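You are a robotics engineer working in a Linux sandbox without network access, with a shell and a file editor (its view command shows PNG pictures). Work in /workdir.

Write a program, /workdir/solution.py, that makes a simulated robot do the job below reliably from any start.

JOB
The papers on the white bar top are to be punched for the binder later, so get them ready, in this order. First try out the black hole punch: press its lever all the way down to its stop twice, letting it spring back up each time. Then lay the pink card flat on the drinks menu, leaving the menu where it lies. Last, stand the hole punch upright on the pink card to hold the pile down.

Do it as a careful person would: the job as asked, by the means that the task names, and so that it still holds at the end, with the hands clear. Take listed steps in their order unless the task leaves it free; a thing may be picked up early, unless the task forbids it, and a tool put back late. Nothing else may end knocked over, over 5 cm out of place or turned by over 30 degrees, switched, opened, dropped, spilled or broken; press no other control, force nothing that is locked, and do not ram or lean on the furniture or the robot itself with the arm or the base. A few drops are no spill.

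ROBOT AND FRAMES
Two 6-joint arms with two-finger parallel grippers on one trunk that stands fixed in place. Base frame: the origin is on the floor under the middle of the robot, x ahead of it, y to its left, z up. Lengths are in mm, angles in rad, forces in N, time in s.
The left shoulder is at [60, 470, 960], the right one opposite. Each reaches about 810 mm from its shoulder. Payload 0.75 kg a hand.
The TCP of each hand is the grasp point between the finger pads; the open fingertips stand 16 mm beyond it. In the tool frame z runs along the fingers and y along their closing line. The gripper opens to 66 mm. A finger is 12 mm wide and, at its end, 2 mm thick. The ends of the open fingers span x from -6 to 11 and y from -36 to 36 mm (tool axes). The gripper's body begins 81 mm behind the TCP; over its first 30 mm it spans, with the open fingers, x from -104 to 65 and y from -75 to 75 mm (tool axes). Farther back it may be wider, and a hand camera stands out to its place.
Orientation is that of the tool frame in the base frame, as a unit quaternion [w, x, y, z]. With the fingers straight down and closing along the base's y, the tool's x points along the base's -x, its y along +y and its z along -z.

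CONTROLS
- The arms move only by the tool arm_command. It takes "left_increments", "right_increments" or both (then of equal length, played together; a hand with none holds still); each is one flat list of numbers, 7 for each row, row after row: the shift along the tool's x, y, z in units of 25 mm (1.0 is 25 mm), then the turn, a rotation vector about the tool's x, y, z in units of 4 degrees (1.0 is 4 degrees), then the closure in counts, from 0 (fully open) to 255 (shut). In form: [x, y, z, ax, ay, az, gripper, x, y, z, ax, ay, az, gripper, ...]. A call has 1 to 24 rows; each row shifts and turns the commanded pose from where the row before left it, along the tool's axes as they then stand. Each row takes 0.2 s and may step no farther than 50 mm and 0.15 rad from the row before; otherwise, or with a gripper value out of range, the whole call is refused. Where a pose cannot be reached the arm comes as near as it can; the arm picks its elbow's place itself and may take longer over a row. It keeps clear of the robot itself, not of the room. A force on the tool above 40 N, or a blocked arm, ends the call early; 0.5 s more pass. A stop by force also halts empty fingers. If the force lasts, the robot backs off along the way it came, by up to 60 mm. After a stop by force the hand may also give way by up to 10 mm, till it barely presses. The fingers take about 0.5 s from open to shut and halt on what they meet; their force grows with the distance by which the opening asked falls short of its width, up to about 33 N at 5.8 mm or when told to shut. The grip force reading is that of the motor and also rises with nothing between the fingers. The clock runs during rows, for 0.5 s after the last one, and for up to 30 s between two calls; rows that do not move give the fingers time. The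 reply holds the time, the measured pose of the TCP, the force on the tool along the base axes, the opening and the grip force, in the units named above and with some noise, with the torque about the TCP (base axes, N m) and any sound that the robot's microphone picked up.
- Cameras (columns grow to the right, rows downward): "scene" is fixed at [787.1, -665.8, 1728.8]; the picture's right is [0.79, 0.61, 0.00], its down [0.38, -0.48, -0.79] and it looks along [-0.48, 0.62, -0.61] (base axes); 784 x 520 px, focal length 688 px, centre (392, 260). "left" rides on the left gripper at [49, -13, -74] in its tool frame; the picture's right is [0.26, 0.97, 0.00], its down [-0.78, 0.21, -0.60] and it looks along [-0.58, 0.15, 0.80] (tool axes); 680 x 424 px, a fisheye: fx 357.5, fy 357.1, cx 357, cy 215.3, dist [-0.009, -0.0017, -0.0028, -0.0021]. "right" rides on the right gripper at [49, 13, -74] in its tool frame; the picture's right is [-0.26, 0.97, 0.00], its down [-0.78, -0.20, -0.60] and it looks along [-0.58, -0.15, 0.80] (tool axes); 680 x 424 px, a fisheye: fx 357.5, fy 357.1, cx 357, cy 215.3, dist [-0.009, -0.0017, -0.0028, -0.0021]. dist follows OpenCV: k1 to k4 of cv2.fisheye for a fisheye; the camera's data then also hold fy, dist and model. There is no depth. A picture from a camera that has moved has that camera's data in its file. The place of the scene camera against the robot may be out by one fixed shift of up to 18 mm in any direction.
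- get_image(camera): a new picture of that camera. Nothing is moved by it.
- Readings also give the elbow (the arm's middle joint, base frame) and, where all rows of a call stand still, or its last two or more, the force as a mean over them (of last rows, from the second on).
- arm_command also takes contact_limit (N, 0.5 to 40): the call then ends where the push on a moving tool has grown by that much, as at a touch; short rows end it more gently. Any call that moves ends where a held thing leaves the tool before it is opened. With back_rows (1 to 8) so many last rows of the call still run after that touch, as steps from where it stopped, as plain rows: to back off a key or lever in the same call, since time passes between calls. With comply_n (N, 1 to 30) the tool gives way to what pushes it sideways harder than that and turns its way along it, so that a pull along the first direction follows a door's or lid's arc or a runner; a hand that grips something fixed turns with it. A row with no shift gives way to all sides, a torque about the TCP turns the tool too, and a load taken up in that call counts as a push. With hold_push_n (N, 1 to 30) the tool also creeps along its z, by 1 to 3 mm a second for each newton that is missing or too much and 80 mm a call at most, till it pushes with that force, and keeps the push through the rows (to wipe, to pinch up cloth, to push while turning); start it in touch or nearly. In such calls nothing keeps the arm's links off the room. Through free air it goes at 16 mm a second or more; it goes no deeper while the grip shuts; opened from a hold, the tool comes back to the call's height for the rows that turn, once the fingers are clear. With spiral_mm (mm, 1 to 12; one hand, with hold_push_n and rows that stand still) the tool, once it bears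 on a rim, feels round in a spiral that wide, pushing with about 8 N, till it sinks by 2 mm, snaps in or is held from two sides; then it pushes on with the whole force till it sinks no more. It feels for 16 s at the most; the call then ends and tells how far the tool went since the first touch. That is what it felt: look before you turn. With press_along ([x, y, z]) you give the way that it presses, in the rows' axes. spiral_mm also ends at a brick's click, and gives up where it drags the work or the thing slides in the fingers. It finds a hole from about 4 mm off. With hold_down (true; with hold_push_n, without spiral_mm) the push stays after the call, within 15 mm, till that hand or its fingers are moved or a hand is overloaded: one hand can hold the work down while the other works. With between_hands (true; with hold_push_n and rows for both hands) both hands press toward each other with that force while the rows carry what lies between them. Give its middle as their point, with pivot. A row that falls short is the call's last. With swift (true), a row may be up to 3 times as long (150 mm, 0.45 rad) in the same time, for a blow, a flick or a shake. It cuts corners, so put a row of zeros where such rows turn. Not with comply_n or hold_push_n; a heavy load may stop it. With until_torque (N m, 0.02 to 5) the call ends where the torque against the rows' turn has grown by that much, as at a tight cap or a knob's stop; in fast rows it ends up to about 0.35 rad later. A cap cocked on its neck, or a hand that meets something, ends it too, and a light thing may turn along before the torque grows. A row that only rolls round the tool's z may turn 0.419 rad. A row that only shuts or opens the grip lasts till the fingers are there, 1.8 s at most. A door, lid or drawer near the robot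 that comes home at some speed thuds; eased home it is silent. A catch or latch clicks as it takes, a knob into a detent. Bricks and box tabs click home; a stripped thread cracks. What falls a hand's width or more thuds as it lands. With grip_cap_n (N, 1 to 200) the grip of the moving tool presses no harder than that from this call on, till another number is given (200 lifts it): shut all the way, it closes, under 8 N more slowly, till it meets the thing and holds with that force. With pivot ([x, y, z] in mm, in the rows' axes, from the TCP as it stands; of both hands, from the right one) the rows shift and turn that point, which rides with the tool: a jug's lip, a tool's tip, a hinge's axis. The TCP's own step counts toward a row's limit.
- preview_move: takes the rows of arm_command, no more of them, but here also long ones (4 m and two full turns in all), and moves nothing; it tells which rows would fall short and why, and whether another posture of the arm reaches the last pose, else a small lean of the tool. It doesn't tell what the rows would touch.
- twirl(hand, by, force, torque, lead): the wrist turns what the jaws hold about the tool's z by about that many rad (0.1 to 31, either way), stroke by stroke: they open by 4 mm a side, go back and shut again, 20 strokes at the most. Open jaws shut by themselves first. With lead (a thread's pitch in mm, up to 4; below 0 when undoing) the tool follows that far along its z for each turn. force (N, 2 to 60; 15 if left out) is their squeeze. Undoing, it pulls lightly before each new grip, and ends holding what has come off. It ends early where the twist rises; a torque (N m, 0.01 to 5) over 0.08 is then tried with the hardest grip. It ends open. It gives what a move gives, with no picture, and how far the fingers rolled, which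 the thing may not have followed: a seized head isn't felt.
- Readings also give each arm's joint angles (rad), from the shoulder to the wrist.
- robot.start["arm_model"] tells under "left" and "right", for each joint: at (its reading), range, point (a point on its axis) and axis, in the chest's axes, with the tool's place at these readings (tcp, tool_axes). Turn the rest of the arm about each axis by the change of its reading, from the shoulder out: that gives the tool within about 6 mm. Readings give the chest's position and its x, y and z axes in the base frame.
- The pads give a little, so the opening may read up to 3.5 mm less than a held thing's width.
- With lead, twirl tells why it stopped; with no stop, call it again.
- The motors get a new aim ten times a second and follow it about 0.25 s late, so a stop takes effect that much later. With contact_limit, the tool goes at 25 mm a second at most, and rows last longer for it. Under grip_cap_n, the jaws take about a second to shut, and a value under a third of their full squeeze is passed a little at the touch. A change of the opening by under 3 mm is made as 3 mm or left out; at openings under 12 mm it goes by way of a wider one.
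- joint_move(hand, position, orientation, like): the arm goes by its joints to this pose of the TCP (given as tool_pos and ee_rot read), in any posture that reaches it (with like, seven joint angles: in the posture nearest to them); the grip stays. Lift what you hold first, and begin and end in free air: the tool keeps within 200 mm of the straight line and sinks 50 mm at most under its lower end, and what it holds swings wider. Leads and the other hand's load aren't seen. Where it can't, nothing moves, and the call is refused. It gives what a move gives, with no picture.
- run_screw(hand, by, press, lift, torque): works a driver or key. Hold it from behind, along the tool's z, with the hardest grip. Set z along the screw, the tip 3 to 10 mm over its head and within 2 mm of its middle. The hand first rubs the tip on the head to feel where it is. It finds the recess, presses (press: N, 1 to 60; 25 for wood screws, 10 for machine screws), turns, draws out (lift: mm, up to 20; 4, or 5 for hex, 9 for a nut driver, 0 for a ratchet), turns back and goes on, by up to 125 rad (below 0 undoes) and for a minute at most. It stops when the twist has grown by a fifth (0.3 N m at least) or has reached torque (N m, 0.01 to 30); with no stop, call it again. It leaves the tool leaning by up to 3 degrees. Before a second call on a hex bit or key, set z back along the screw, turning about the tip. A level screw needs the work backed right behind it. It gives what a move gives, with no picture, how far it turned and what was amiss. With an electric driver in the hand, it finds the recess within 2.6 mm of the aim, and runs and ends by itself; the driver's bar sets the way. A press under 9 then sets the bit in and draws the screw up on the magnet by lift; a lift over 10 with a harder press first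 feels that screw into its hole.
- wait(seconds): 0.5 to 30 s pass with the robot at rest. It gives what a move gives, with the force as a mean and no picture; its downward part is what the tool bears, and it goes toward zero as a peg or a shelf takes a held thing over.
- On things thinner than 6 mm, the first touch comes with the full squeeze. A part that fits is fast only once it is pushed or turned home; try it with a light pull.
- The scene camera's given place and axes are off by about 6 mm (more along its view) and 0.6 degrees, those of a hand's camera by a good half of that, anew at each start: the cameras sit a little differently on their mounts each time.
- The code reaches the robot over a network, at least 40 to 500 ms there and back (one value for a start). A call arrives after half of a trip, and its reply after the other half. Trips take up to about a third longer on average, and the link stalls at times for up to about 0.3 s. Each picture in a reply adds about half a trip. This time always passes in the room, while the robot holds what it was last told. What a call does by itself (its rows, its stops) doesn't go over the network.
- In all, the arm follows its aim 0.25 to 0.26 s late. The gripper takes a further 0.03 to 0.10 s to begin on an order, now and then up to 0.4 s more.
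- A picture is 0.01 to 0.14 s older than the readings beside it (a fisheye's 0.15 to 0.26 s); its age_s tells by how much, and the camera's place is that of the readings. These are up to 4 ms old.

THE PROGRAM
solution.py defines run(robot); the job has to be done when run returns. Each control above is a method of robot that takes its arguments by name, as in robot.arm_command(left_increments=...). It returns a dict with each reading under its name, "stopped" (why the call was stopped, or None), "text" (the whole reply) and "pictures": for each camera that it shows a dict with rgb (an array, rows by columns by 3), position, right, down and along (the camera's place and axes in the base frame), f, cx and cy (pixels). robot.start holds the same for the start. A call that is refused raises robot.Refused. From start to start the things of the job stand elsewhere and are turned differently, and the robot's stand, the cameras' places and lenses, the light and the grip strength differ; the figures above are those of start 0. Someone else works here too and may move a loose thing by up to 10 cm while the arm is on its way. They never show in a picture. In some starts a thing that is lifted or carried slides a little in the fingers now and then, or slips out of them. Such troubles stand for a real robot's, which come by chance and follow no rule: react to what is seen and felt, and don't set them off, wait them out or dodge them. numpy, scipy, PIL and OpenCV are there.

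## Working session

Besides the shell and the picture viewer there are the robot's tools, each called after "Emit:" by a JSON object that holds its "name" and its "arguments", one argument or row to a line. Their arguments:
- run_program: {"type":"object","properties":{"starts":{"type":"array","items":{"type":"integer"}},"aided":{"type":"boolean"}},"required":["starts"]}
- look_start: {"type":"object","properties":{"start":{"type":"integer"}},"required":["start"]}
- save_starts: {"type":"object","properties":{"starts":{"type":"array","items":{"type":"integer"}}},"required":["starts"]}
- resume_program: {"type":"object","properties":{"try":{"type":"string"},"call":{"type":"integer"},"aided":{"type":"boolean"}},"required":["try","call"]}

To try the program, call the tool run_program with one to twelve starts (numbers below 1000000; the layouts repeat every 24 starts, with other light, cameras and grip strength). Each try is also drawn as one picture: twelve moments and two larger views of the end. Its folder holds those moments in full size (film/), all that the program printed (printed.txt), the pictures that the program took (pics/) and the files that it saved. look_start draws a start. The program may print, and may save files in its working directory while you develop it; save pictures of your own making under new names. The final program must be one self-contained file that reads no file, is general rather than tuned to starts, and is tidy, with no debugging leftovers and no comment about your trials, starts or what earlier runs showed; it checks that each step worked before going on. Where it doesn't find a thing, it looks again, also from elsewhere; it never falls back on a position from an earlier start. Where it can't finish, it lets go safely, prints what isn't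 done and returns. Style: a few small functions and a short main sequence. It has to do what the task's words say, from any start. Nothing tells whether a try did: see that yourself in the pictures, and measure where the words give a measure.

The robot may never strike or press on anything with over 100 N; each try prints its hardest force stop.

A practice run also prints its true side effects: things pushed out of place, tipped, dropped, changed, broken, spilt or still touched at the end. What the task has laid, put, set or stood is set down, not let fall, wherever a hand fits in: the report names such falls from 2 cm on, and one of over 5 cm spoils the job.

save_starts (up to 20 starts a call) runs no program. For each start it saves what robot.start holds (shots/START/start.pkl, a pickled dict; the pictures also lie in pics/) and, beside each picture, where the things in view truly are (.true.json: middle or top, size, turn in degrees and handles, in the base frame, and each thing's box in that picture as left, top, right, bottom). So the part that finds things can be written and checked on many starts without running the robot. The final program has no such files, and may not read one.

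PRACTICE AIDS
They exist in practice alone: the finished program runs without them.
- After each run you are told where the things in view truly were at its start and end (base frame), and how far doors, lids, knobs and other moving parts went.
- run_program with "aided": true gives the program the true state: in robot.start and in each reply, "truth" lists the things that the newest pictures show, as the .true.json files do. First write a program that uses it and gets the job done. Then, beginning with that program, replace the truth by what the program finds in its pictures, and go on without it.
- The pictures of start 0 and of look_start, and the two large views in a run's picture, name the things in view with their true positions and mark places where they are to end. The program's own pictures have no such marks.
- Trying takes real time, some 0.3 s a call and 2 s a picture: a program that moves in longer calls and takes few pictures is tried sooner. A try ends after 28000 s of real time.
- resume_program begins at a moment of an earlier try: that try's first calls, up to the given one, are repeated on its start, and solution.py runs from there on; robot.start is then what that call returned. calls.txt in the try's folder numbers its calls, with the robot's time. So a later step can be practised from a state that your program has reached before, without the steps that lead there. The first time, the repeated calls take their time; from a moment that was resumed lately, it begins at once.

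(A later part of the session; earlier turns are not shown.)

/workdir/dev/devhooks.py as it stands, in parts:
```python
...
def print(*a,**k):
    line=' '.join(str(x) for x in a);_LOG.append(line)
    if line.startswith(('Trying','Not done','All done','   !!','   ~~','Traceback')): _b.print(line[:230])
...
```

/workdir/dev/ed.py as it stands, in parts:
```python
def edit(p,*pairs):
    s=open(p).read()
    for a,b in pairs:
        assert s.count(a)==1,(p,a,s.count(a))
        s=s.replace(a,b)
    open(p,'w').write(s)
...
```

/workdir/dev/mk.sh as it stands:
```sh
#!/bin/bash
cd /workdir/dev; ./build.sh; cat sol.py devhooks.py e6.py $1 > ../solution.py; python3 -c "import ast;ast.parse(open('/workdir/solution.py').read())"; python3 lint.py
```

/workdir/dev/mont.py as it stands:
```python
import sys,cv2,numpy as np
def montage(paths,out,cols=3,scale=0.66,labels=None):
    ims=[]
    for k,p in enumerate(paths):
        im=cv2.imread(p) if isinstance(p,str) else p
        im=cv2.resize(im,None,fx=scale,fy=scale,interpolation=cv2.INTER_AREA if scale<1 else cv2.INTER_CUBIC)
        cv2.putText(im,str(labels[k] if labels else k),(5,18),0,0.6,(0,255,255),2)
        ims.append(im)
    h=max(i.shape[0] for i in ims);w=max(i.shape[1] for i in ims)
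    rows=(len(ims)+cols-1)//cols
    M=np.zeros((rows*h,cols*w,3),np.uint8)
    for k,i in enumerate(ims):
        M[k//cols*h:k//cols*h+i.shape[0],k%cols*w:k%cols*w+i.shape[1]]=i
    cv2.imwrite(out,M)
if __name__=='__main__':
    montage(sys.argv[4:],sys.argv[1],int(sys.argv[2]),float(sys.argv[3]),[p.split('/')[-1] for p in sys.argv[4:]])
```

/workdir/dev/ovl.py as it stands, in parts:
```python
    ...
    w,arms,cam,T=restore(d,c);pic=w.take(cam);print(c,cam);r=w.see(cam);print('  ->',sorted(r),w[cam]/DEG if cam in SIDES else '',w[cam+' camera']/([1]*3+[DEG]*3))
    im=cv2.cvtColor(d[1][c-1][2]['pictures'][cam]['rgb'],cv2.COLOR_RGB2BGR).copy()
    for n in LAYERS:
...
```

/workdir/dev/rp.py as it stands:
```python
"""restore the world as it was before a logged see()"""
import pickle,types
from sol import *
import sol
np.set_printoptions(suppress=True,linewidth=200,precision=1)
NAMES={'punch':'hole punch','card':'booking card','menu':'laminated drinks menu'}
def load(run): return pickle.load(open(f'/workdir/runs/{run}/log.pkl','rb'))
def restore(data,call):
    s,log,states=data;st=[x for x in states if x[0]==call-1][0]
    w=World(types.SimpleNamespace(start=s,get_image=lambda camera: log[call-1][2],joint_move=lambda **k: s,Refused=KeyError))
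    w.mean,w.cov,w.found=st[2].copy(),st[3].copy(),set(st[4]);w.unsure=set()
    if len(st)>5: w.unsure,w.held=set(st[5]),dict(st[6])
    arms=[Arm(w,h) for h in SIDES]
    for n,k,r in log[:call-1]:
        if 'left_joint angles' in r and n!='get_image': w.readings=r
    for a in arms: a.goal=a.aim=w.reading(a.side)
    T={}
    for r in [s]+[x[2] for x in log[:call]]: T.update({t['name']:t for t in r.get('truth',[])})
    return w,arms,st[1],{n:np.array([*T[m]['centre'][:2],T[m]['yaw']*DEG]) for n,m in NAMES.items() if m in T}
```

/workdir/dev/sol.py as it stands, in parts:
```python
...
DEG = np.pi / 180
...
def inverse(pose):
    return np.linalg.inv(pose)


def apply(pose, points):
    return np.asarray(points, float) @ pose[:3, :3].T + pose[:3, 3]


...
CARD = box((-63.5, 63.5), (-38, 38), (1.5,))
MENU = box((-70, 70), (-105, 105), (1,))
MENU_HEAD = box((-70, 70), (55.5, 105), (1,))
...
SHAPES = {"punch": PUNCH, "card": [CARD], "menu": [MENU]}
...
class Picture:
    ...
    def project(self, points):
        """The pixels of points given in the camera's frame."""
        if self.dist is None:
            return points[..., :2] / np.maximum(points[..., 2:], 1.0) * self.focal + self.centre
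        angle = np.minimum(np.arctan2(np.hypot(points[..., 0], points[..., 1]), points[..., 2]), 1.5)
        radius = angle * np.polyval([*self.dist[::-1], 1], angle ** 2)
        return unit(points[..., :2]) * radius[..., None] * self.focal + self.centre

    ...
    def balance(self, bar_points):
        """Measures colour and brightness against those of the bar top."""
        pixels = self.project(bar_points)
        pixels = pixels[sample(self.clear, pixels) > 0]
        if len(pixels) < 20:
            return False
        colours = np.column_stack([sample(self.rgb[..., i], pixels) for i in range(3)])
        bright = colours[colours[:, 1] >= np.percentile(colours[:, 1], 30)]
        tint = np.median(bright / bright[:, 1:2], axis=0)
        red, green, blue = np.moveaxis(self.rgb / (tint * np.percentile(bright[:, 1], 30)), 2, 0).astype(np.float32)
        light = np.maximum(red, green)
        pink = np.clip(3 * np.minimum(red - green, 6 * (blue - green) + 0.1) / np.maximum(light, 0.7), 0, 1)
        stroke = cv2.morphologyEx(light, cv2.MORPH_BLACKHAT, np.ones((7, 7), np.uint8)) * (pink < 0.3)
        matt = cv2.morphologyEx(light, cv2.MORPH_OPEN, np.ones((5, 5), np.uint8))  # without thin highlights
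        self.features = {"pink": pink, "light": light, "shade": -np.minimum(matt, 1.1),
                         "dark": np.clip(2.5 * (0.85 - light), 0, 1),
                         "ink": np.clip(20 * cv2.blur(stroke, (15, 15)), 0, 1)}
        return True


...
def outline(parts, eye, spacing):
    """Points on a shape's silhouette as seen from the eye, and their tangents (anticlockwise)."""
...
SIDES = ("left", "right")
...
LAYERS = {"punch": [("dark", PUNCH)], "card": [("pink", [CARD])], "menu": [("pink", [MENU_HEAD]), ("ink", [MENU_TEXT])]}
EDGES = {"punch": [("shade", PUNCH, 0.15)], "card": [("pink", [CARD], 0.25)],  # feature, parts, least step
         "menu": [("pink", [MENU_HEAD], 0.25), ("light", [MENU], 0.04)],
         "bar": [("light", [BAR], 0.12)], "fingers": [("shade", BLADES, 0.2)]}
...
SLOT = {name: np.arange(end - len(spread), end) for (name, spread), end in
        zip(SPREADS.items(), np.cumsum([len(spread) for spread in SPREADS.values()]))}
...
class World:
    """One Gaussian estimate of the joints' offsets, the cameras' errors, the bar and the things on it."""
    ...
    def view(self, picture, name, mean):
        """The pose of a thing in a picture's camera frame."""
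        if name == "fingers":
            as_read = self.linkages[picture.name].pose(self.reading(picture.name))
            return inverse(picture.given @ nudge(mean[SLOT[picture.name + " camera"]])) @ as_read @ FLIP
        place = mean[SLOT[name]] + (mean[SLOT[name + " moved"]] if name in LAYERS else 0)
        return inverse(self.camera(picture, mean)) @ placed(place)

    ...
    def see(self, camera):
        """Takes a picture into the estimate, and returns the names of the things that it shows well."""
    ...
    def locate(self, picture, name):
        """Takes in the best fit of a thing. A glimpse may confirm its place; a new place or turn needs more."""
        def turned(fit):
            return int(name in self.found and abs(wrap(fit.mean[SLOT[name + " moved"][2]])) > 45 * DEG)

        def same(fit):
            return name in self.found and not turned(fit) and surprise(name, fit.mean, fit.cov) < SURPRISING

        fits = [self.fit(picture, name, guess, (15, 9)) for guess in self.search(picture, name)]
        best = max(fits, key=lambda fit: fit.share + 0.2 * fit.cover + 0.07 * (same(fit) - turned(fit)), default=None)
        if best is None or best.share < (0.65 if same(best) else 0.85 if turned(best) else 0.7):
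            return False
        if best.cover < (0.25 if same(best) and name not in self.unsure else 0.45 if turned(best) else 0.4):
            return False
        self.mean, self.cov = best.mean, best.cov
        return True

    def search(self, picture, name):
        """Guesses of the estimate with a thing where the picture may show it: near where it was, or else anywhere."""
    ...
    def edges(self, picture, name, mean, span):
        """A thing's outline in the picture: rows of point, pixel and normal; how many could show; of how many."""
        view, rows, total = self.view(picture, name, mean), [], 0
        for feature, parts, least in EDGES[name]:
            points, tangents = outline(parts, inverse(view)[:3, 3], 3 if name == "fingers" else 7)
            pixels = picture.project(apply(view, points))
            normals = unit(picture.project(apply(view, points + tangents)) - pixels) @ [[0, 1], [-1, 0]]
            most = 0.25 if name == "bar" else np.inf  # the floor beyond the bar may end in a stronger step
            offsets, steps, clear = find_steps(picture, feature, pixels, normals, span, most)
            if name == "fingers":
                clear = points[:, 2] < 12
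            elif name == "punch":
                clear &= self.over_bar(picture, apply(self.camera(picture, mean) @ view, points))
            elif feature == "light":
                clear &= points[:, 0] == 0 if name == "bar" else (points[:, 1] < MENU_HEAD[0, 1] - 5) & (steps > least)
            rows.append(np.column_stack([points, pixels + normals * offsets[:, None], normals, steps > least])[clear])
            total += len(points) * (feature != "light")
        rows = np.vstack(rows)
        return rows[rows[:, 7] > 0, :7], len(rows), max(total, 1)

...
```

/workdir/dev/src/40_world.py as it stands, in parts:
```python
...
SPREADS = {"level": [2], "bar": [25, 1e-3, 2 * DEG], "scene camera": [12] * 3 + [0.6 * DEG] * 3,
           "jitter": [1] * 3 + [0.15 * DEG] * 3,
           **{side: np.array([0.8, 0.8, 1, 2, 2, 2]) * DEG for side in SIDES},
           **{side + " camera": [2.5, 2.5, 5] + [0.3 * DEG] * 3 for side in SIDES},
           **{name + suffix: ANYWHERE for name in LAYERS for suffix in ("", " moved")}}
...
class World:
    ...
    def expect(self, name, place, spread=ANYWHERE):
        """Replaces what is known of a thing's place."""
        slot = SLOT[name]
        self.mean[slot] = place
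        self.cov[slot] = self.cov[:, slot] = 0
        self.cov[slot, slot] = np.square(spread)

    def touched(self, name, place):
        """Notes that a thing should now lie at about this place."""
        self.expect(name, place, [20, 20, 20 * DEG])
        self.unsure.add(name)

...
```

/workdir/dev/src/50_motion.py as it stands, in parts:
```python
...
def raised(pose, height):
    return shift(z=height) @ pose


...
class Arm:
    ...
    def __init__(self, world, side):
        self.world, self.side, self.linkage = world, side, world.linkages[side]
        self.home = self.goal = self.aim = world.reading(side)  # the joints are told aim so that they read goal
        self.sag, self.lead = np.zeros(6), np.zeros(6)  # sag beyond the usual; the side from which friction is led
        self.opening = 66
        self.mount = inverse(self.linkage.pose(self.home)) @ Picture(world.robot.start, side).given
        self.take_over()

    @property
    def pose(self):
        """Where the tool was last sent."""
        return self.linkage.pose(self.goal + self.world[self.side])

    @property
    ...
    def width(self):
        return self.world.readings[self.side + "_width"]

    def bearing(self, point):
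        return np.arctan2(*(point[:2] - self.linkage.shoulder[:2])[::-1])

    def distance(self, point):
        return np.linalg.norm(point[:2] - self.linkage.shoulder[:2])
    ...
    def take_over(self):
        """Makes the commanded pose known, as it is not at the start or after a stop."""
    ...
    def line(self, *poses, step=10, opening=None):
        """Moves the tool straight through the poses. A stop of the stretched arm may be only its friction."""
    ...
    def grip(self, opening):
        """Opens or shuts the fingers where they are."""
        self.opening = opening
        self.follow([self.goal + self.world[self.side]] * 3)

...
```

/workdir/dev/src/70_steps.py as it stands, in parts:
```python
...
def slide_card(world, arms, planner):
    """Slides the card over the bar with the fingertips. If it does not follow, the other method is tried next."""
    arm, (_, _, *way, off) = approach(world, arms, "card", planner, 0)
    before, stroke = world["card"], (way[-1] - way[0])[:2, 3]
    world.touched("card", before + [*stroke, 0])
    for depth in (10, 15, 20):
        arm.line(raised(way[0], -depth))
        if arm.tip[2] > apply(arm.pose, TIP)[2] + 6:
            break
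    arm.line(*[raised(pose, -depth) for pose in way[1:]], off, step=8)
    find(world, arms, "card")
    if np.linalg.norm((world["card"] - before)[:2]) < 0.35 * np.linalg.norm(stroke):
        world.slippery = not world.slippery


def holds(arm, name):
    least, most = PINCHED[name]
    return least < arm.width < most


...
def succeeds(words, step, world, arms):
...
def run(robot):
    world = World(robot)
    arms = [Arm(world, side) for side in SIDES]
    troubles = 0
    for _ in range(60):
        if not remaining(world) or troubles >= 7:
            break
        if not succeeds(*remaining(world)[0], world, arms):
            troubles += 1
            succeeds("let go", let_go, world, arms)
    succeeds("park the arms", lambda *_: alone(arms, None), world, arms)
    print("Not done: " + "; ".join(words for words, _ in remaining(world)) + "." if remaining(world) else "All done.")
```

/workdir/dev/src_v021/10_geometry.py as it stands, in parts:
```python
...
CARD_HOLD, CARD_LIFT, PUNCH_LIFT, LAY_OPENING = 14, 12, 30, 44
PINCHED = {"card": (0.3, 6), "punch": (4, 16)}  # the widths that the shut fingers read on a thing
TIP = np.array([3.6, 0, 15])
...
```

View /tmp/m.png

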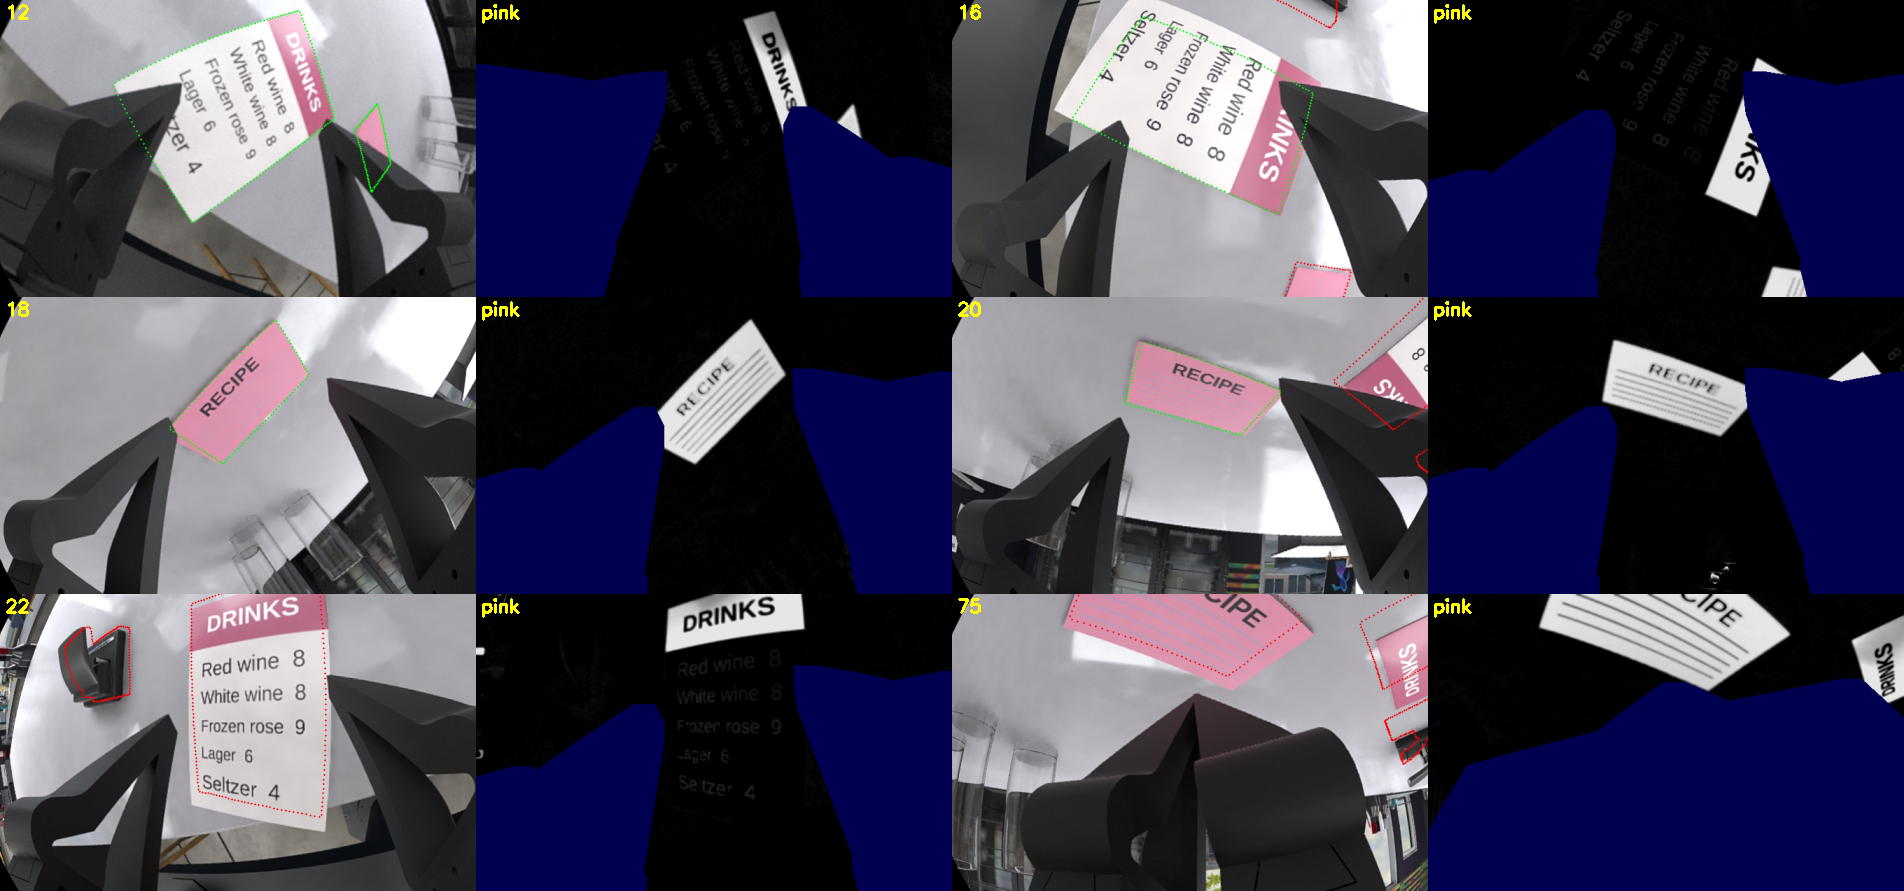

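```bash
cd /workdir/dev; export OMP_NUM_THREADS=1; cp -r src src_v028; cp sol.py sol_v028.py
cat > evalsurv.py <<'E'
"""replays whole surveys with a module, and records the best fit of each thing in each hand picture"""
import sys,glob,os,pickle,importlib
sys.modules['sol']=importlib.import_module(sys.argv[1])
from rp import *
runs=[os.path.basename(d) for d in sorted(glob.glob('/workdir/runs/01[5-9]_*')+glob.glob('/workdir/runs/0[2-9]*')) if os.path.exists(d+'/log.pkl')]
seen=set();R=[]
for r in runs[::-1]:
    s=int(r.split('start')[1])
    if s not in seen and not r.startswith('020'): seen.add(s);R.append(r)
_fit=World.fit;F=[]
def fit(w,p,name,g,sp):
    f=_fit(w,p,name,g,sp);F.append((name,f.share,f.cover,sp));return f
World.fit=fit;out={}
for run in R[int(sys.argv[2])::2]:
    d=load(run)
    end=[int(l.split()[-1]) for l in open(f'/workdir/runs/{run}/trace.txt') if l.startswith('== press')][0]+6
    state=None;o=[]
    for k,st in enumerate(d[2][:-1]):
        call=st[0]+1
        if call>end: break
        w,arms,cam,T=restore(d,call)
        if state: w.mean,w.cov,w.found,w.unsure=state
        F.clear();r=w.see(cam);state=w.mean,w.cov,w.found,w.unsure
        o.append((call,cam,r,list(F)))
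    out[run]=(o,w.mean,{n:w[n]-T[n] for n in T})
pickle.dump(out,open(f'/tmp/surv_{sys.argv[1]}_{sys.argv[2]}.pkl','wb'))
E
time (python3 evalsurv.py sol_v028 0 & python3 evalsurv.py sol_v028 1; wait)
```

```text
real	1m39.112s
user	3m12.156s
sys	0m1.428s
```

```bash
cd /workdir/dev; export OMP_NUM_THREADS=1
cat > sumsurv.py <<'E'
import sys,pickle,numpy as np
np.set_printoptions(suppress=True,linewidth=200,precision=2)
O={}
for i in (0,1): O.update(pickle.load(open(f'/tmp/surv_{sys.argv[1]}_{i}.pkl','rb')))
S={};low=[];miss=[]
for run,(o,mean,err) in O.items():
    for call,cam,r,F in o:
        for n in ('card','menu','punch'):
            f=[x for x in F if x[0]==n]
            if not f: continue
            b=max(f,key=lambda x:x[1]+.2*x[2])
            if n in r:
                S.setdefault((n,cam=='scene'),[]).append(b[1])
                if b[1]<0.85 and n!='punch' and cam!='scene': low.append(f'{run[9:]}:{call}{n[0]} {b[1]:.2f}/{b[2]:.2f}')
            elif b[2]>0.5 and b[1]>0.3: miss.append(f'{run[9:]}:{call}{cam[0]}{n[0]} {b[1]:.2f}/{b[2]:.2f}')
print(len(O),'runs')
for k in sorted(S): print(k,len(S[k]),np.percentile(S[k],(0,1,5,25,50)))
print('low',low);print('missed',miss)
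E=np.array([[*e['card'][:2],*e['menu'][:2],*e['punch'][:2]] for _,_,e in O.values()]);print('rms',np.sqrt((E**2).mean(0)),'max',abs(E).max(0))
print('rel rms',np.sqrt(((E[:,:2]-E[:,2:4])**2).mean(0)),np.sqrt(((E[:,4:]-E[:,2:4])**2).mean(0)))
E
python3 sumsurv.py sol_v028
```

```text
48 runs
('card', False) 158 [0.69 0.76 0.84 0.99 1.  ]
('card', True) 109 [0.92 0.93 0.95 0.99 1.  ]
('menu', False) 280 [0.74 0.77 0.89 0.96 0.98]
('menu', True) 105 [0.81 0.9  0.95 0.98 0.99]
('punch', False) 145 [0.65 0.66 0.69 0.79 0.87]
('punch', True) 105 [0.78 0.8  0.86 0.93 0.96]
low ['71:28m 0.85/0.48', '67:6c 0.85/0.29', '67:28c 0.80/0.28', '65:15c 0.80/0.28', '63:12c 0.85/0.29', '63:16m 0.78/0.98', '63:18c 0.77/0.88', '63:20c 0.69/0.90', '55:8m 0.75/0.28', '53:30m 0.75/0.28', '49:11c 0.80/0.28', '28:20m 0.74/2.04', '24:13m 0.85/1.80', '45:23c 0.75/0.26', '113:16c 0.80/0.28', '50:29m 0.82/0.91', '31:8m 0.83/0.31', '41:15c 0.85/0.29', '46:23c 0.80/0.28']
missed ['71:5lm 0.50/1.67', '67:8lp 0.53/0.69', '67:10lp 0.65/0.70', '63:22rm 0.54/1.56', '63:22rp 0.62/1.00', '116:3sp 0.67/1.00', '57:7lp 0.43/0.68', '55:8lp 0.41/0.87', '51:9lm 0.52/0.61', '51:27lp 0.57/0.54', '49:7lp 0.51/0.94', '30:7lp 0.36/0.88', '30:9lp 0.40/0.85', '30:30lp 0.64/0.55', '66:7lp 0.43/0.62', '66:20rm 0.58/1.30', '64:8lp 0.48/0.73', '64:10lp 0.57/0.83', '60:8lp 0.31/0.73', '54:23rp 0.40/0.58', '48:8lp 0.60/1.00', '33:7lp 0.45/0.71', '33:9lp 0.50/0.85', '31:8lp 0.36/0.81', '25:7lp 0.49/0.83', '25:11lm 0.46/1.35', '25:26lp 0.64/0.66', '35:9lp 0.64/0.56']
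rms [4.55 3.29 4.4  3.25 5.19 3.06] max [ 9.81  7.18 10.53  6.72 12.46  5.62]
rel rms [1.87 0.76] [2.13 1.58]
```

```bash
cd /workdir/dev; export OMP_NUM_THREADS=1
python3 - <<'E'
from ed import *
edit('src/30_vision.py',
('''        matt = cv2.morphologyEx(light, cv2.MORPH_OPEN, np.ones((5, 5), np.uint8))  # without thin highlights
        self.features = {"pink": pink, "light": light, "shade": -np.minimum(matt, 1.1),
''','''        matt = cv2.morphologyEx(light, cv2.MORPH_OPEN, np.ones((5, 5), np.uint8))  # without thin highlights
        brush = np.ones((3, 3) if self.dist is None else (11, 11), np.uint8)  # wipes out the print
        self.features = {"pink": pink, "light": light, "shade": -np.minimum(matt, 1.1),
                         "plain pink": cv2.morphologyEx(pink, cv2.MORPH_CLOSE, brush),
                         "paper": cv2.morphologyEx(light, cv2.MORPH_CLOSE, brush),
'''))
edit('src/40_world.py',
('''"card": [("pink", [CARD], 0.25)],  # feature, parts, least step
         "menu": [("pink", [MENU_HEAD], 0.25), ("light", [MENU], 0.04)],''','''"card": [("plain pink", [CARD], 0.25)],  # feature, parts, least step
         "menu": [("plain pink", [MENU_HEAD], 0.25), ("paper", [MENU], 0.04)],'''),
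('''            elif feature == "light":
                clear &= points[:, 0] == 0 if name == "bar" else (points[:, 1] < MENU_HEAD[0, 1] - 5) & (steps > least)
''','''            elif name == "bar":
                clear &= points[:, 0] == 0
            elif feature == "paper":  # in some light it does not stand out from the bar
                clear &= (points[:, 1] < MENU_HEAD[0, 1] - 5) & (steps > least)
'''),
('''total += len(points) * (feature != "light")''','''total += len(points) * (feature != "paper")'''),
)
E
./build.sh; cp sol.py sol_a.py
python3 - <<'E'
from ed import *
edit('src/40_world.py',
('''        fits = [self.fit(picture, name, guess, (15, 9)) for guess in self.search(picture, name)]
''','''        ranges = [(15, 9)] + [(35, 20, 9)] * (picture.name in SIDES and name != "punch")
        fits = [self.fit(picture, name, guess, spans) for guess in self.search(picture, name) for spans in ranges]
'''))
E
./build.sh; cp sol.py sol_b.py
for v in a b; do python3 evalsurv.py sol_$v 0 & python3 evalsurv.py sol_$v 1; wait; python3 sumsurv.py sol_$v; done
```

```text
48 runs
('card', False) 158 [0.75 0.8  0.85 0.99 1.  ]
('card', True) 109 [0.92 0.92 0.95 0.99 1.  ]
('menu', False) 285 [0.74 0.81 0.88 0.96 0.98]
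('menu', True) 105 [0.82 0.9  0.95 0.98 0.99]
('punch', False) 146 [0.62 0.67 0.7  0.79 0.87]
('punch', True) 105 [0.78 0.8  0.86 0.93 0.96]
low ['67:6c 0.85/0.29', '67:28c 0.80/0.28', '65:15c 0.80/0.28', '63:12c 0.85/0.29', '55:8m 0.75/0.28', '53:30m 0.75/0.28', '49:11c 0.79/0.28', '28:20m 0.74/2.06', '24:13m 0.85/1.80', '45:23c 0.75/0.26', '113:16c 0.80/0.28', '56:27m 0.85/0.54', '50:29m 0.82/0.91', '31:8m 0.83/0.31', '41:15c 0.85/0.29', '46:23c 0.80/0.28']
missed ['67:8lp 0.53/0.69', '67:10lp 0.64/0.70', '116:3sp 0.67/1.00', '55:8lp 0.41/0.86', '51:9lm 0.55/0.59', '51:27lp 0.57/0.54', '49:7lp 0.51/0.94', '49:9lp 0.30/0.62', '30:7lp 0.36/0.88', '30:9lp 0.40/0.85', '30:30lp 0.63/0.55', '66:7lp 0.44/0.62', '66:20rm 0.58/1.30', '64:8lp 0.48/0.72', '64:10lp 0.56/0.83', '60:8lp 0.31/0.73', '60:10lp 0.63/0.84', '60:29lp 0.62/0.71', '54:23rp 0.41/0.57', '48:8lp 0.60/1.00', '33:7lp 0.44/0.69', '33:9lp 0.50/0.85', '31:8lp 0.37/0.80', '35:9lp 0.65/0.58']
rms [4.38 3.28 4.26 3.33 5.05 3.25] max [10.06  7.06 10.74  6.55 12.72  7.12]
rel rms [1.82 0.72] [2.17 1.48]
48 runs
('card', False) 158 [0.75 0.8  0.85 0.99 1.  ]
('card', True) 109 [0.92 0.92 0.95 0.99 1.  ]
('menu', False) 286 [0.74 0.81 0.88 0.96 0.98]
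('menu', True) 105 [0.82 0.9  0.95 0.98 0.99]
('punch', False) 146 [0.62 0.67 0.7  0.79 0.87]
('punch', True) 105 [0.78 0.8  0.86 0.93 0.96]
low ['67:6c 0.85/0.29', '67:28c 0.80/0.28', '65:15c 0.80/0.28', '63:12c 0.85/0.29', '55:8m 0.75/0.28', '53:30m 0.75/0.28', '49:11c 0.79/0.28', '28:20m 0.74/2.06', '24:13m 0.85/1.80', '45:23c 0.75/0.26', '113:16c 0.80/0.28', '56:27m 0.85/0.54', '50:29m 0.82/0.91', '31:8m 0.83/0.31', '41:15c 0.85/0.29', '46:23c 0.80/0.28']
missed ['67:8lp 0.53/0.69', '67:10lp 0.64/0.70', '116:3sp 0.67/1.00', '55:8lp 0.41/0.86', '51:27lp 0.57/0.54', '49:7lp 0.51/0.94', '49:9lp 0.30/0.62', '30:7lp 0.36/0.88', '30:9lp 0.40/0.85', '30:30lp 0.63/0.55', '66:7lp 0.44/0.62', '66:20rm 0.59/1.28', '64:8lp 0.48/0.72', '64:10lp 0.56/0.83', '60:8lp 0.31/0.73', '60:10lp 0.63/0.84', '60:29lp 0.62/0.71', '54:23rp 0.41/0.57', '48:8lp 0.60/1.00', '33:7lp 0.44/0.69', '33:9lp 0.50/0.85', '31:8lp 0.37/0.80', '35:9lp 0.65/0.58']
rms [4.4  3.3  4.3  3.36 5.08 3.26] max [10.06  7.37 10.74  6.55 12.72  7.12]
rel rms [1.83 0.73] [2.16 1.44]
```

```bash
cd /workdir/dev; export OMP_NUM_THREADS=1; ls ../runs | grep -E "start(66|28|24|50|49|30|48|64)$" | tr '\n' ' '
cat > ovl2.py <<'E'
"""run:call pairs; replays the survey up to the call, overlays best fit and edge points"""
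import sys,os
from rp import *
from mont import montage
ims=[];lab=[];feat=os.environ.get('F','paper');N=os.environ.get('N','menu')
_fit=World.fit;F=[]
def fit(w,p,name,g,sp):
    f=_fit(w,p,name,g,sp)
    if name==N: F.append((f,p,w.edges(p,name,f.mean,4)[0],w.view(p,name,f.mean)))
    return f
World.fit=fit
for a in sys.argv[1:]:
    run,c=a.split(':');c=int(c);d=load(run);state=None
    for st in d[2]:
        call=st[0]+1
        if call>c: break
        w,arms,cam,T=restore(d,call)
        if state: w.mean,w.cov,w.found,w.unsure=state
        F.clear();r=w.see(cam);state=w.mean,w.cov,w.found,w.unsure
    f,pic,rows,v=max(F,key=lambda x:x[0].share+.2*x[0].cover);print(a,cam,sorted(r),'%.2f %.2f'%f[:2],f.mean[SLOT[N+' moved']]/[1,1,DEG],w[cam]/DEG if cam in SIDES else '')
    im=cv2.cvtColor(d[1][c-1][2]['pictures'][cam]['rgb'],cv2.COLOR_RGB2BGR).copy()
    pts,_=outline(SHAPES[N],inverse(v)[:3,3],4)
    for p in pic.project(apply(v,pts)): cv2.circle(im,tuple(p.round().astype(int).tolist()),1,(0,255,0),-1)
    g=cv2.cvtColor(np.clip(abs(pic.features[feat])*190,0,255).astype(np.uint8),cv2.COLOR_GRAY2BGR);g[pic.clear==0]=(80,0,0)
    for p in rows[:,3:5]: cv2.circle(g,tuple(p.round().astype(int).tolist()),1,(0,0,255),-1)
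    ims+=[im,g];lab+=[a[4:],feat]
montage(ims,'/tmp/m.png',4,0.7,lab)
E
python3 ovl2.py 028_start66:20 $(ls ../runs | grep -E "start28$" | tail -1):20 $(ls ../runs | grep -E "start24$" | tail -1):13 $(ls ../runs | grep -E "start50$" | tail -1):29
```

```text
012_start28 012_start30 018_start24 018_start28 019_start30 021_start48 021_start49 021_start50 028_start64 028_start66 028_start66:20 right ['card'] 0.59 1.28 [-1.1  0.6 -0.8] [ 0.8  0.2  0.  -1.3 -0.4  0.1]
018_start28:20 right ['card', 'menu'] 0.74 2.06 [1.7 0.8 0.5] [ 1.  -0.   0.3 -2.7 -0.6 -2.1]
018_start24:13 left ['menu'] 0.85 1.80 [ 0.3 -0.7  0.1] [-0.2  0.3 -0.1  0.2  0.6  0.3]
021_start50:29 left ['menu', 'punch'] 0.82 0.91 [33.8  1.2  1.3] [-1.  -0.2 -0.2  3.  -0.3  2.2]
```

View /tmp/m.png

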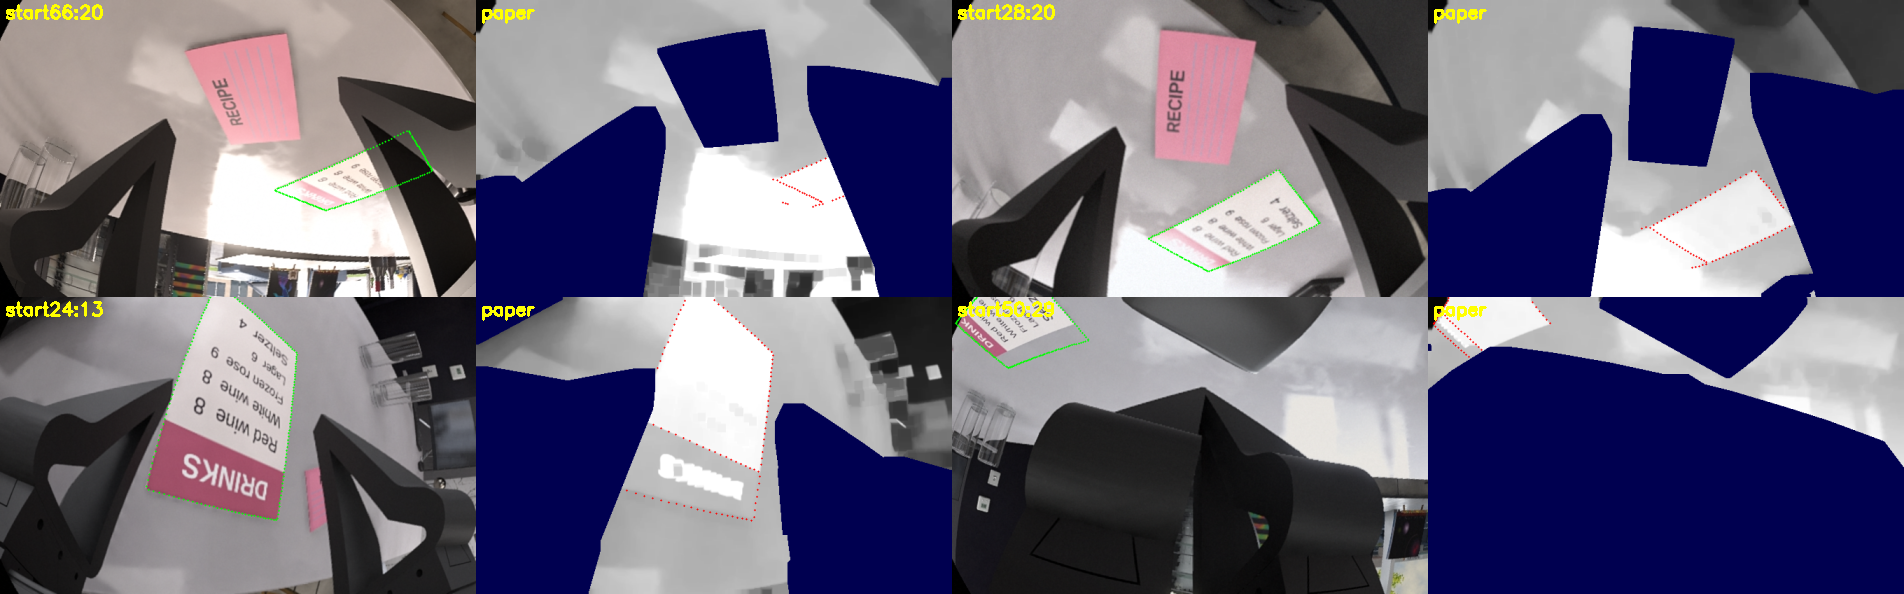

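```bash
cd /workdir/dev; export OMP_NUM_THREADS=1; N=punch F=shade python3 ovl2.py 028_start67:8 028_start66:7 028_start64:8 028_start60:8 021_start49:7 021_start48:8
```

```text
028_start67:8 left [] 0.53 0.69 [3.9 7.3 3.5] [ 0.3 -0.1 -0.   1.4  2.5  0.1]
028_start66:7 left ['menu'] 0.44 0.62 [ -20.2  -15.9 -178.7] [-0.4  0.1  0.2  1.   1.4 -3.5]
028_start64:8 left ['menu'] 0.48 0.72 [ 1.8  3.  -1.6] [-0.9 -0.4 -0.2  2.8  0.5  0.7]
028_start60:8 left [] 0.31 0.73 [ -87.9  -20.  -180.1] [ 0.3 -0.  -0.1 -2.3  2.2 -4.2]
021_start49:7 left [] 0.51 0.94 [ 7.8 93.6  1.8] [ 0.  -0.1 -0.2  0.9  1.4  0.4]
021_start48:8 left [] 0.60 1.00 [-2.8  4.3  1. ] [-0.1  0.4  0.1 -0.6  0.2  0.5]
```

View /tmp/m.png

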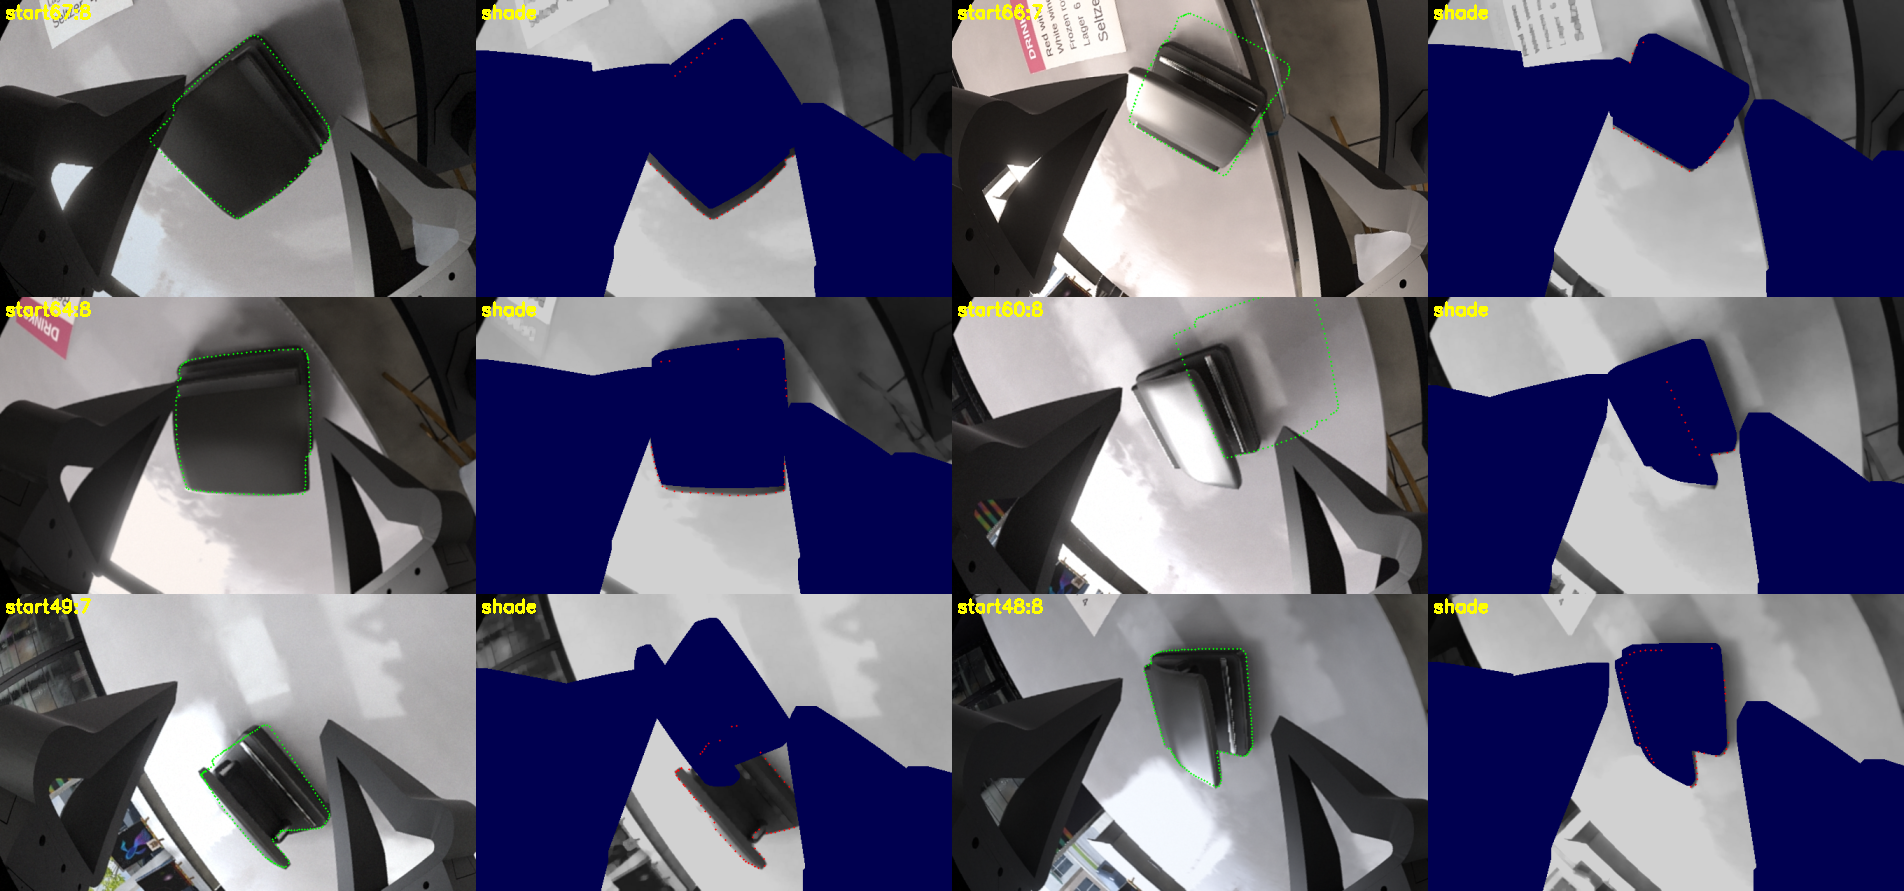

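```bash
cd /workdir/dev; export OMP_NUM_THREADS=1
cat > an32.py <<'E'
import sys,glob,os
from rp import *
np.set_printoptions(precision=2)
runs=[os.path.basename(d) for d in sorted(glob.glob('/workdir/runs/01[5-9]_*')+glob.glob('/workdir/runs/0[2-9]*')) if os.path.exists(d+'/log.pkl')]
first=[];W=[]
for run in runs:
    d=load(run);S={s:[] for s in SIDES};H=[]
    tr=open(f'/workdir/runs/{run}/trace.txt').read().split('\n')
    takes=[int(l.split()[-1]) for l in tr if l.startswith('== take')];holding=False
    for i,(k,a,r) in enumerate(d[1]):
        if i in takes: holding='soon'
        if k!='arm_command': continue
        for s in SIDES:
            inc=a.get(s+'_increments')
            if not inc: continue
            if inc[-1]==255 and holding: holding=True;H.append((s,r[s+'_width'],r[s+'_grasp_force'],i+1))
            elif inc[-1]==255 and not r['stopped']: S[s].append((r[s+'_grasp_force'],r[s+'_width'],i+1))
            elif holding is True: holding=False
    for s in SIDES:
        if not S[s]: continue
        m=np.median([x[0] for x in S[s]]);first.append(S[s][0][0]/m);W+=[x[1] for x in S[s]]
        odd=[(c,w,round(float(f/m),2)) for f,w,c in S[s] if abs(f/m-1)>0.09]
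        if odd: print(run,s,'median',m,odd[:8])
        card=[(w,round(float(f/m),2)) for h,w,f,c in H if h==s and w<0.8]
        if card: print('   held low',run,s,m,card[:8])
print(np.percentile(first,(0,2,10,50,90,98,100)),np.percentile(W,(50,90,99,99.9,100)))
E
python3 an32.py | cut -c1-220
```

```text
015_start45 left median 22.6 [(61, 0.0, 0.0)]
015_start47 right median 23.4 [(257, 0.0, 0.88), (260, 0.0, 0.88)]
018_start27 right median 19.5 [(114, 0.0, 0.9)]
018_start28 right median 25.6 [(101, 0.0, 1.16)]
019_start30 right median 18.65 [(112, 0.0, 0.91)]
019_start31 right median 25.9 [(144, 9.5, 1.27), (145, 9.5, 1.27), (146, 9.5, 1.29), (148, 9.3, 1.29)]
019_start33 left median 20.4 [(196, 9.4, 1.28), (197, 9.4, 1.29), (198, 9.4, 1.25), (199, 9.4, 1.26), (201, 8.9, 1.29)]
019_start33 right median 20.0 [(112, 0.0, 0.91)]
019_start34 right median 26.2 [(166, 9.0, 1.26), (167, 9.0, 1.24), (168, 9.0, 1.27), (169, 9.0, 1.26), (170, 9.0, 1.26), (172, 9.0, 1.26)]
019_start38 left median 25.8 [(226, 9.4, 1.26), (227, 9.4, 1.29), (228, 9.4, 1.28), (229, 9.4, 1.29), (231, 9.4, 1.29)]
019_start43 left median 22.8 [(114, 9.0, 1.25), (115, 9.0, 1.29), (116, 9.0, 1.27), (118, 9.4, 1.3)]
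020_start29 left median 21.9 [(139, 9.1, 1.29)]
020_start33 left median 20.4 [(187, 0.0, 0.9)]
020_start34 right median 26.0 [(156, 9.2, 1.29), (157, 9.2, 1.27), (158, 9.2, 1.26), (160, 9.5, 1.28)]
020_start43 left median 22.7 [(121, 9.4, 1.26), (122, 9.4, 1.28), (123, 9.4, 1.27), (124, 9.4, 1.28), (126, 9.4, 1.29)]
020_start45 right median 22.6 [(183, 8.4, 1.27)]
   held low 023_start116 right 25.8 [(0.6, 1.29), (0.6, 1.27), (0.6, 1.26), (0.6, 1.29)]
028_start63 left median 15.6 [(404, 0.0, 0.9), (408, 0.0, 0.9)]
028_start63 right median 15.8 [(86, 0.0, 0.01), (144, 0.0, 0.0), (203, 0.0, 0.01), (262, 0.0, 0.0)]
   held low 028_start63 right 15.8 [(0.5, 1.27), (0.5, 1.24), (0.0, 1.26), (0.3, 1.25)]
[0.95 0.96 0.98 1.   1.02 1.02 1.03] [0.   0.   0.   9.43 9.5 ]
```

```bash
cd /workdir/dev; export OMP_NUM_THREADS=1
python3 - <<'E'
from ed import *
edit('src/10_geometry.py',('''PINCHED = {"card": (0.3, 6),''','''PINCHED = {"card": (0, 6),'''))
edit('src/50_motion.py',
('''        self.take_over()

    @property
    def pose(self):''','''        self.take_over()
        self.grip(0)
        self.idle_squeeze = self.squeeze  # what the shut fingers read with nothing between them
        self.grip(66)

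    @property
    def pose(self):'''),
('''        return self.world.readings[self.side + "_width"]
''','''        return self.world.readings[self.side + "_width"]

    @property
    def squeeze(self):
        return self.world.readings[self.side + "_grasp_force"]
'''))
edit('src/40_world.py',
('''    def touched(self, name, place):''','''    def loosen(self):
        """Opens the joints' offsets to doubt, and has the survey made again."""
        for side in SIDES:
            self.expect(side, self[side], SPREADS[side])
        self.found.discard("edge")

    def touched(self, name, place):'''))
edit('src/70_steps.py',
('''    world.touched("card", before + [*stroke, 0])
    for depth in (10, 15, 20):''','''    world.touched("card", before)
    for depth in (10, 15, 20):'''),
('''            break
    arm.line(*[raised(pose, -depth)''','''            break
    world.touched("card", before + [*stroke, 0])
    arm.line(*[raised(pose, -depth)'''),
('''    least, most = PINCHED[name]
    return least < arm.width < most
''','''    """Whether the shut fingers are on a thing. The card is so thin that at times only the grip force shows it."""
    least, most = PINCHED[name]
    return least <= arm.width < most and (arm.width > 0.3 or arm.squeeze > 1.13 * arm.idle_squeeze)
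'''),
('''            succeeds("let go", let_go, world, arms)
''','''            succeeds("let go", let_go, world, arms)
            if troubles in (2, 5):
                world.loosen()
'''))
E
./build.sh; python3 lint.py
sed -i 's/joint_move=lambda \*\*k: s,/joint_move=lambda **k: s,arm_command=lambda **k: {**s,"stopped":None,"text":""},/' rp.py
cat > t_loose.py <<'E'
from rp import *
d=load('028_start63');state=None
calls=[st[0]+1 for st in d[2] if st[1]=='right']
w,arms,cam,T=restore(d,75);print('locked',w['right']/DEG,w['right camera'][:3]);w.loosen();state=w.mean,w.cov,w.found,w.unsure
for c in (16,18,20,22,75):
    w,arms,cam,T=restore(d,c);w.mean,w.cov,w.found,w.unsure=state
    r=w.see(cam);state=w.mean,w.cov,w.found,w.unsure;print(c,sorted(r),w['right']/DEG,w['right camera'][:3],(w['card']-T['card'])[:2])
state=None
for st in d[2]:
    c=st[0]+1
    if c>23: break
    w,arms,cam,T=restore(d,c)
    if state: w.mean,w.cov,w.found,w.unsure=state
    r=w.see(cam);state=w.mean,w.cov,w.found,w.unsure
print('fresh',w['right']/DEG,w['right camera'][:3],(w['card']-T['card'])[:2])
E
python3 t_loose.py; cat evalsee.py evalsum.py
```

```text
unused globals []
unused attrs set()
locked [-1.  -1.6  1.2  1.8  1.1  1.7] [-0.1  0.2  0.8]
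16 ['menu'] [ 0.5 -0.1  1.9 -2.   0.1  2.9] [-0.2  0.   0.9] [-10.2  -3.4]
18 ['card'] [ 0.8 -0.2  1.6 -2.9  0.1  3.5] [-0.1  0.1  0.8] [-9.3 -3.4]
20 ['card'] [ 0.8 -0.   1.4 -2.7  0.3  3.4] [-0.2  0.2  0.8] [-8.4 -3.2]
22 ['menu', 'punch'] [ 0.7  0.1  1.2 -2.9  1.   3.5] [-1.   0.4  0.7] [-9.  -5.2]
75 ['card', 'menu'] [ 0.7  0.1  1.2 -2.9  1.   3.4] [-0.9  0.4  0.7] [-8.6 -5.6]
fresh [ 0.5  0.6  0.5 -3.   1.1  2.9] [-1.   0.5  0.6] [-4.8 -5. ]
"""replays each logged see() with the present code; compares with the truth"""
import sys,glob,os
from rp import *
out=[]
runs=[os.path.basename(d) for d in sorted(glob.glob('/workdir/runs/01[5-9]_*')+glob.glob('/workdir/runs/0[2-9]*')) if os.path.exists(d+'/log.pkl')]
seen=set();R=[]
for r in runs[::-1]:
    s=int(r.split('start')[1])
    if s not in seen and not r.startswith('020'): seen.add(s);R.append(r)
for run in R[int(sys.argv[1])::2]:
    d=load(run);s=int(run.split('start')[1]);edge=381.5 if s%24 in (18,21) else 331.5
    old={}
    for l in open(f'/workdir/runs/{run}/trace.txt'):
        p=l.split()
        if len(p)>4 and p[2]=='see': old[int(p[0][1:-1])]='' if p[4] in ('punch','card','menu','bar') else p[4]
    for k,st in enumerate(d[2][:-1]):
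        call=st[0]+1
        if d[1][call-1][0]!='get_image': continue
        w,arms,cam,T=restore(d,call)
        b=w['bar'].copy();r=w.see(cam)
        post=d[2][k+1][2]
        E=lambda m,n: np.r_[m[SLOT[n]][:2]-T[n][:2],wrap(m[SLOT[n]][2]-T[n][2],np.pi if n=='card' else 2*np.pi)/DEG] if n in T else np.zeros(3)
        out.append((run,call,cam,old.get(call),r,{n:E(w.mean,n) for n in LAYERS},{n:E(post,n) for n in LAYERS},b[0]-edge,w['bar'][0]-edge))
pickle.dump(out,open(f'/tmp/ev{sys.argv[1]}.pkl','wb'));print(len(R),len(out))
import pickle,numpy as np
np.set_printoptions(suppress=True,linewidth=200,precision=1)
D=pickle.load(open('/tmp/ev0.pkl','rb'))+pickle.load(open('/tmp/ev1.pkl','rb'))
for kind in ('scene','hand'):
    S=[x for x in D if (x[2]=='scene')==(kind=='scene')]
    print(kind,len(S))
    for n in ('punch','card','menu','edge'):
        print('  ',n,'old',sum(n[0] in x[3] for x in S),'new',sum(n in x[4] for x in S),'lost',sum(n[0] in x[3] and n not in x[4] for x in S))
    for n in ('punch','card'):
        for tag,i,cond in (('new',5,lambda x:n in x[4]),('old',6,lambda x:n[0] in x[3])):
            e=np.array([x[i][n]-x[i]['menu']*[1,1,0] for x in S if cond(x)]);r=np.hypot(e[:,0],e[:,1])
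            print('  ',n,tag,'pos',np.percentile(r,(50,90,99,100)),'yaw',np.percentile(abs(e[:,2]),(50,90,99,100)))
print('differences')
for x in D:
    for n in ('punch','card','menu'):
        if n in x[4] and (np.hypot(*(x[5][n]-x[6][n])[:2])>4 or abs(x[5][n][2]-x[6][n][2])>3): print(x[0],x[1],x[2],n,'old',x[3],x[6][n],'new',x[5][n])
print('bar resets',[(x[0],x[1],round(x[7]),round(x[8]-x[5]['menu'][0])) for x in D if abs(x[7]-x[8])>5 and x[1]>3][:20])
print('first bar',np.array(sorted(x[8]-x[5]['menu'][0] for x in D if x[1]==3)))
```

```bash
cd /workdir/dev; export OMP_NUM_THREADS=1; cp sol.py sol_c.py
sed -e 's/^from rp import \*/import importlib;sys.modules["sol"]=importlib.import_module(sys.argv[2])\nfrom rp import */' -e "s#/tmp/ev{sys.argv\[1\]}.pkl#/tmp/ev_{sys.argv[2]}_{sys.argv[1]}.pkl#" -e "s#runs/0\[2-9\]\*#runs/02[0-8]*#" evalsee.py > evalsee2.py
(nohup sh -c "for m in sol_c sol_v028; do for i in 0 1; do nice python3 evalsee2.py \$i \$m; done; done" > /tmp/ev.log 2>&1 &) ; ./mk.sh
```

```text
unused globals []
unused attrs set()
```

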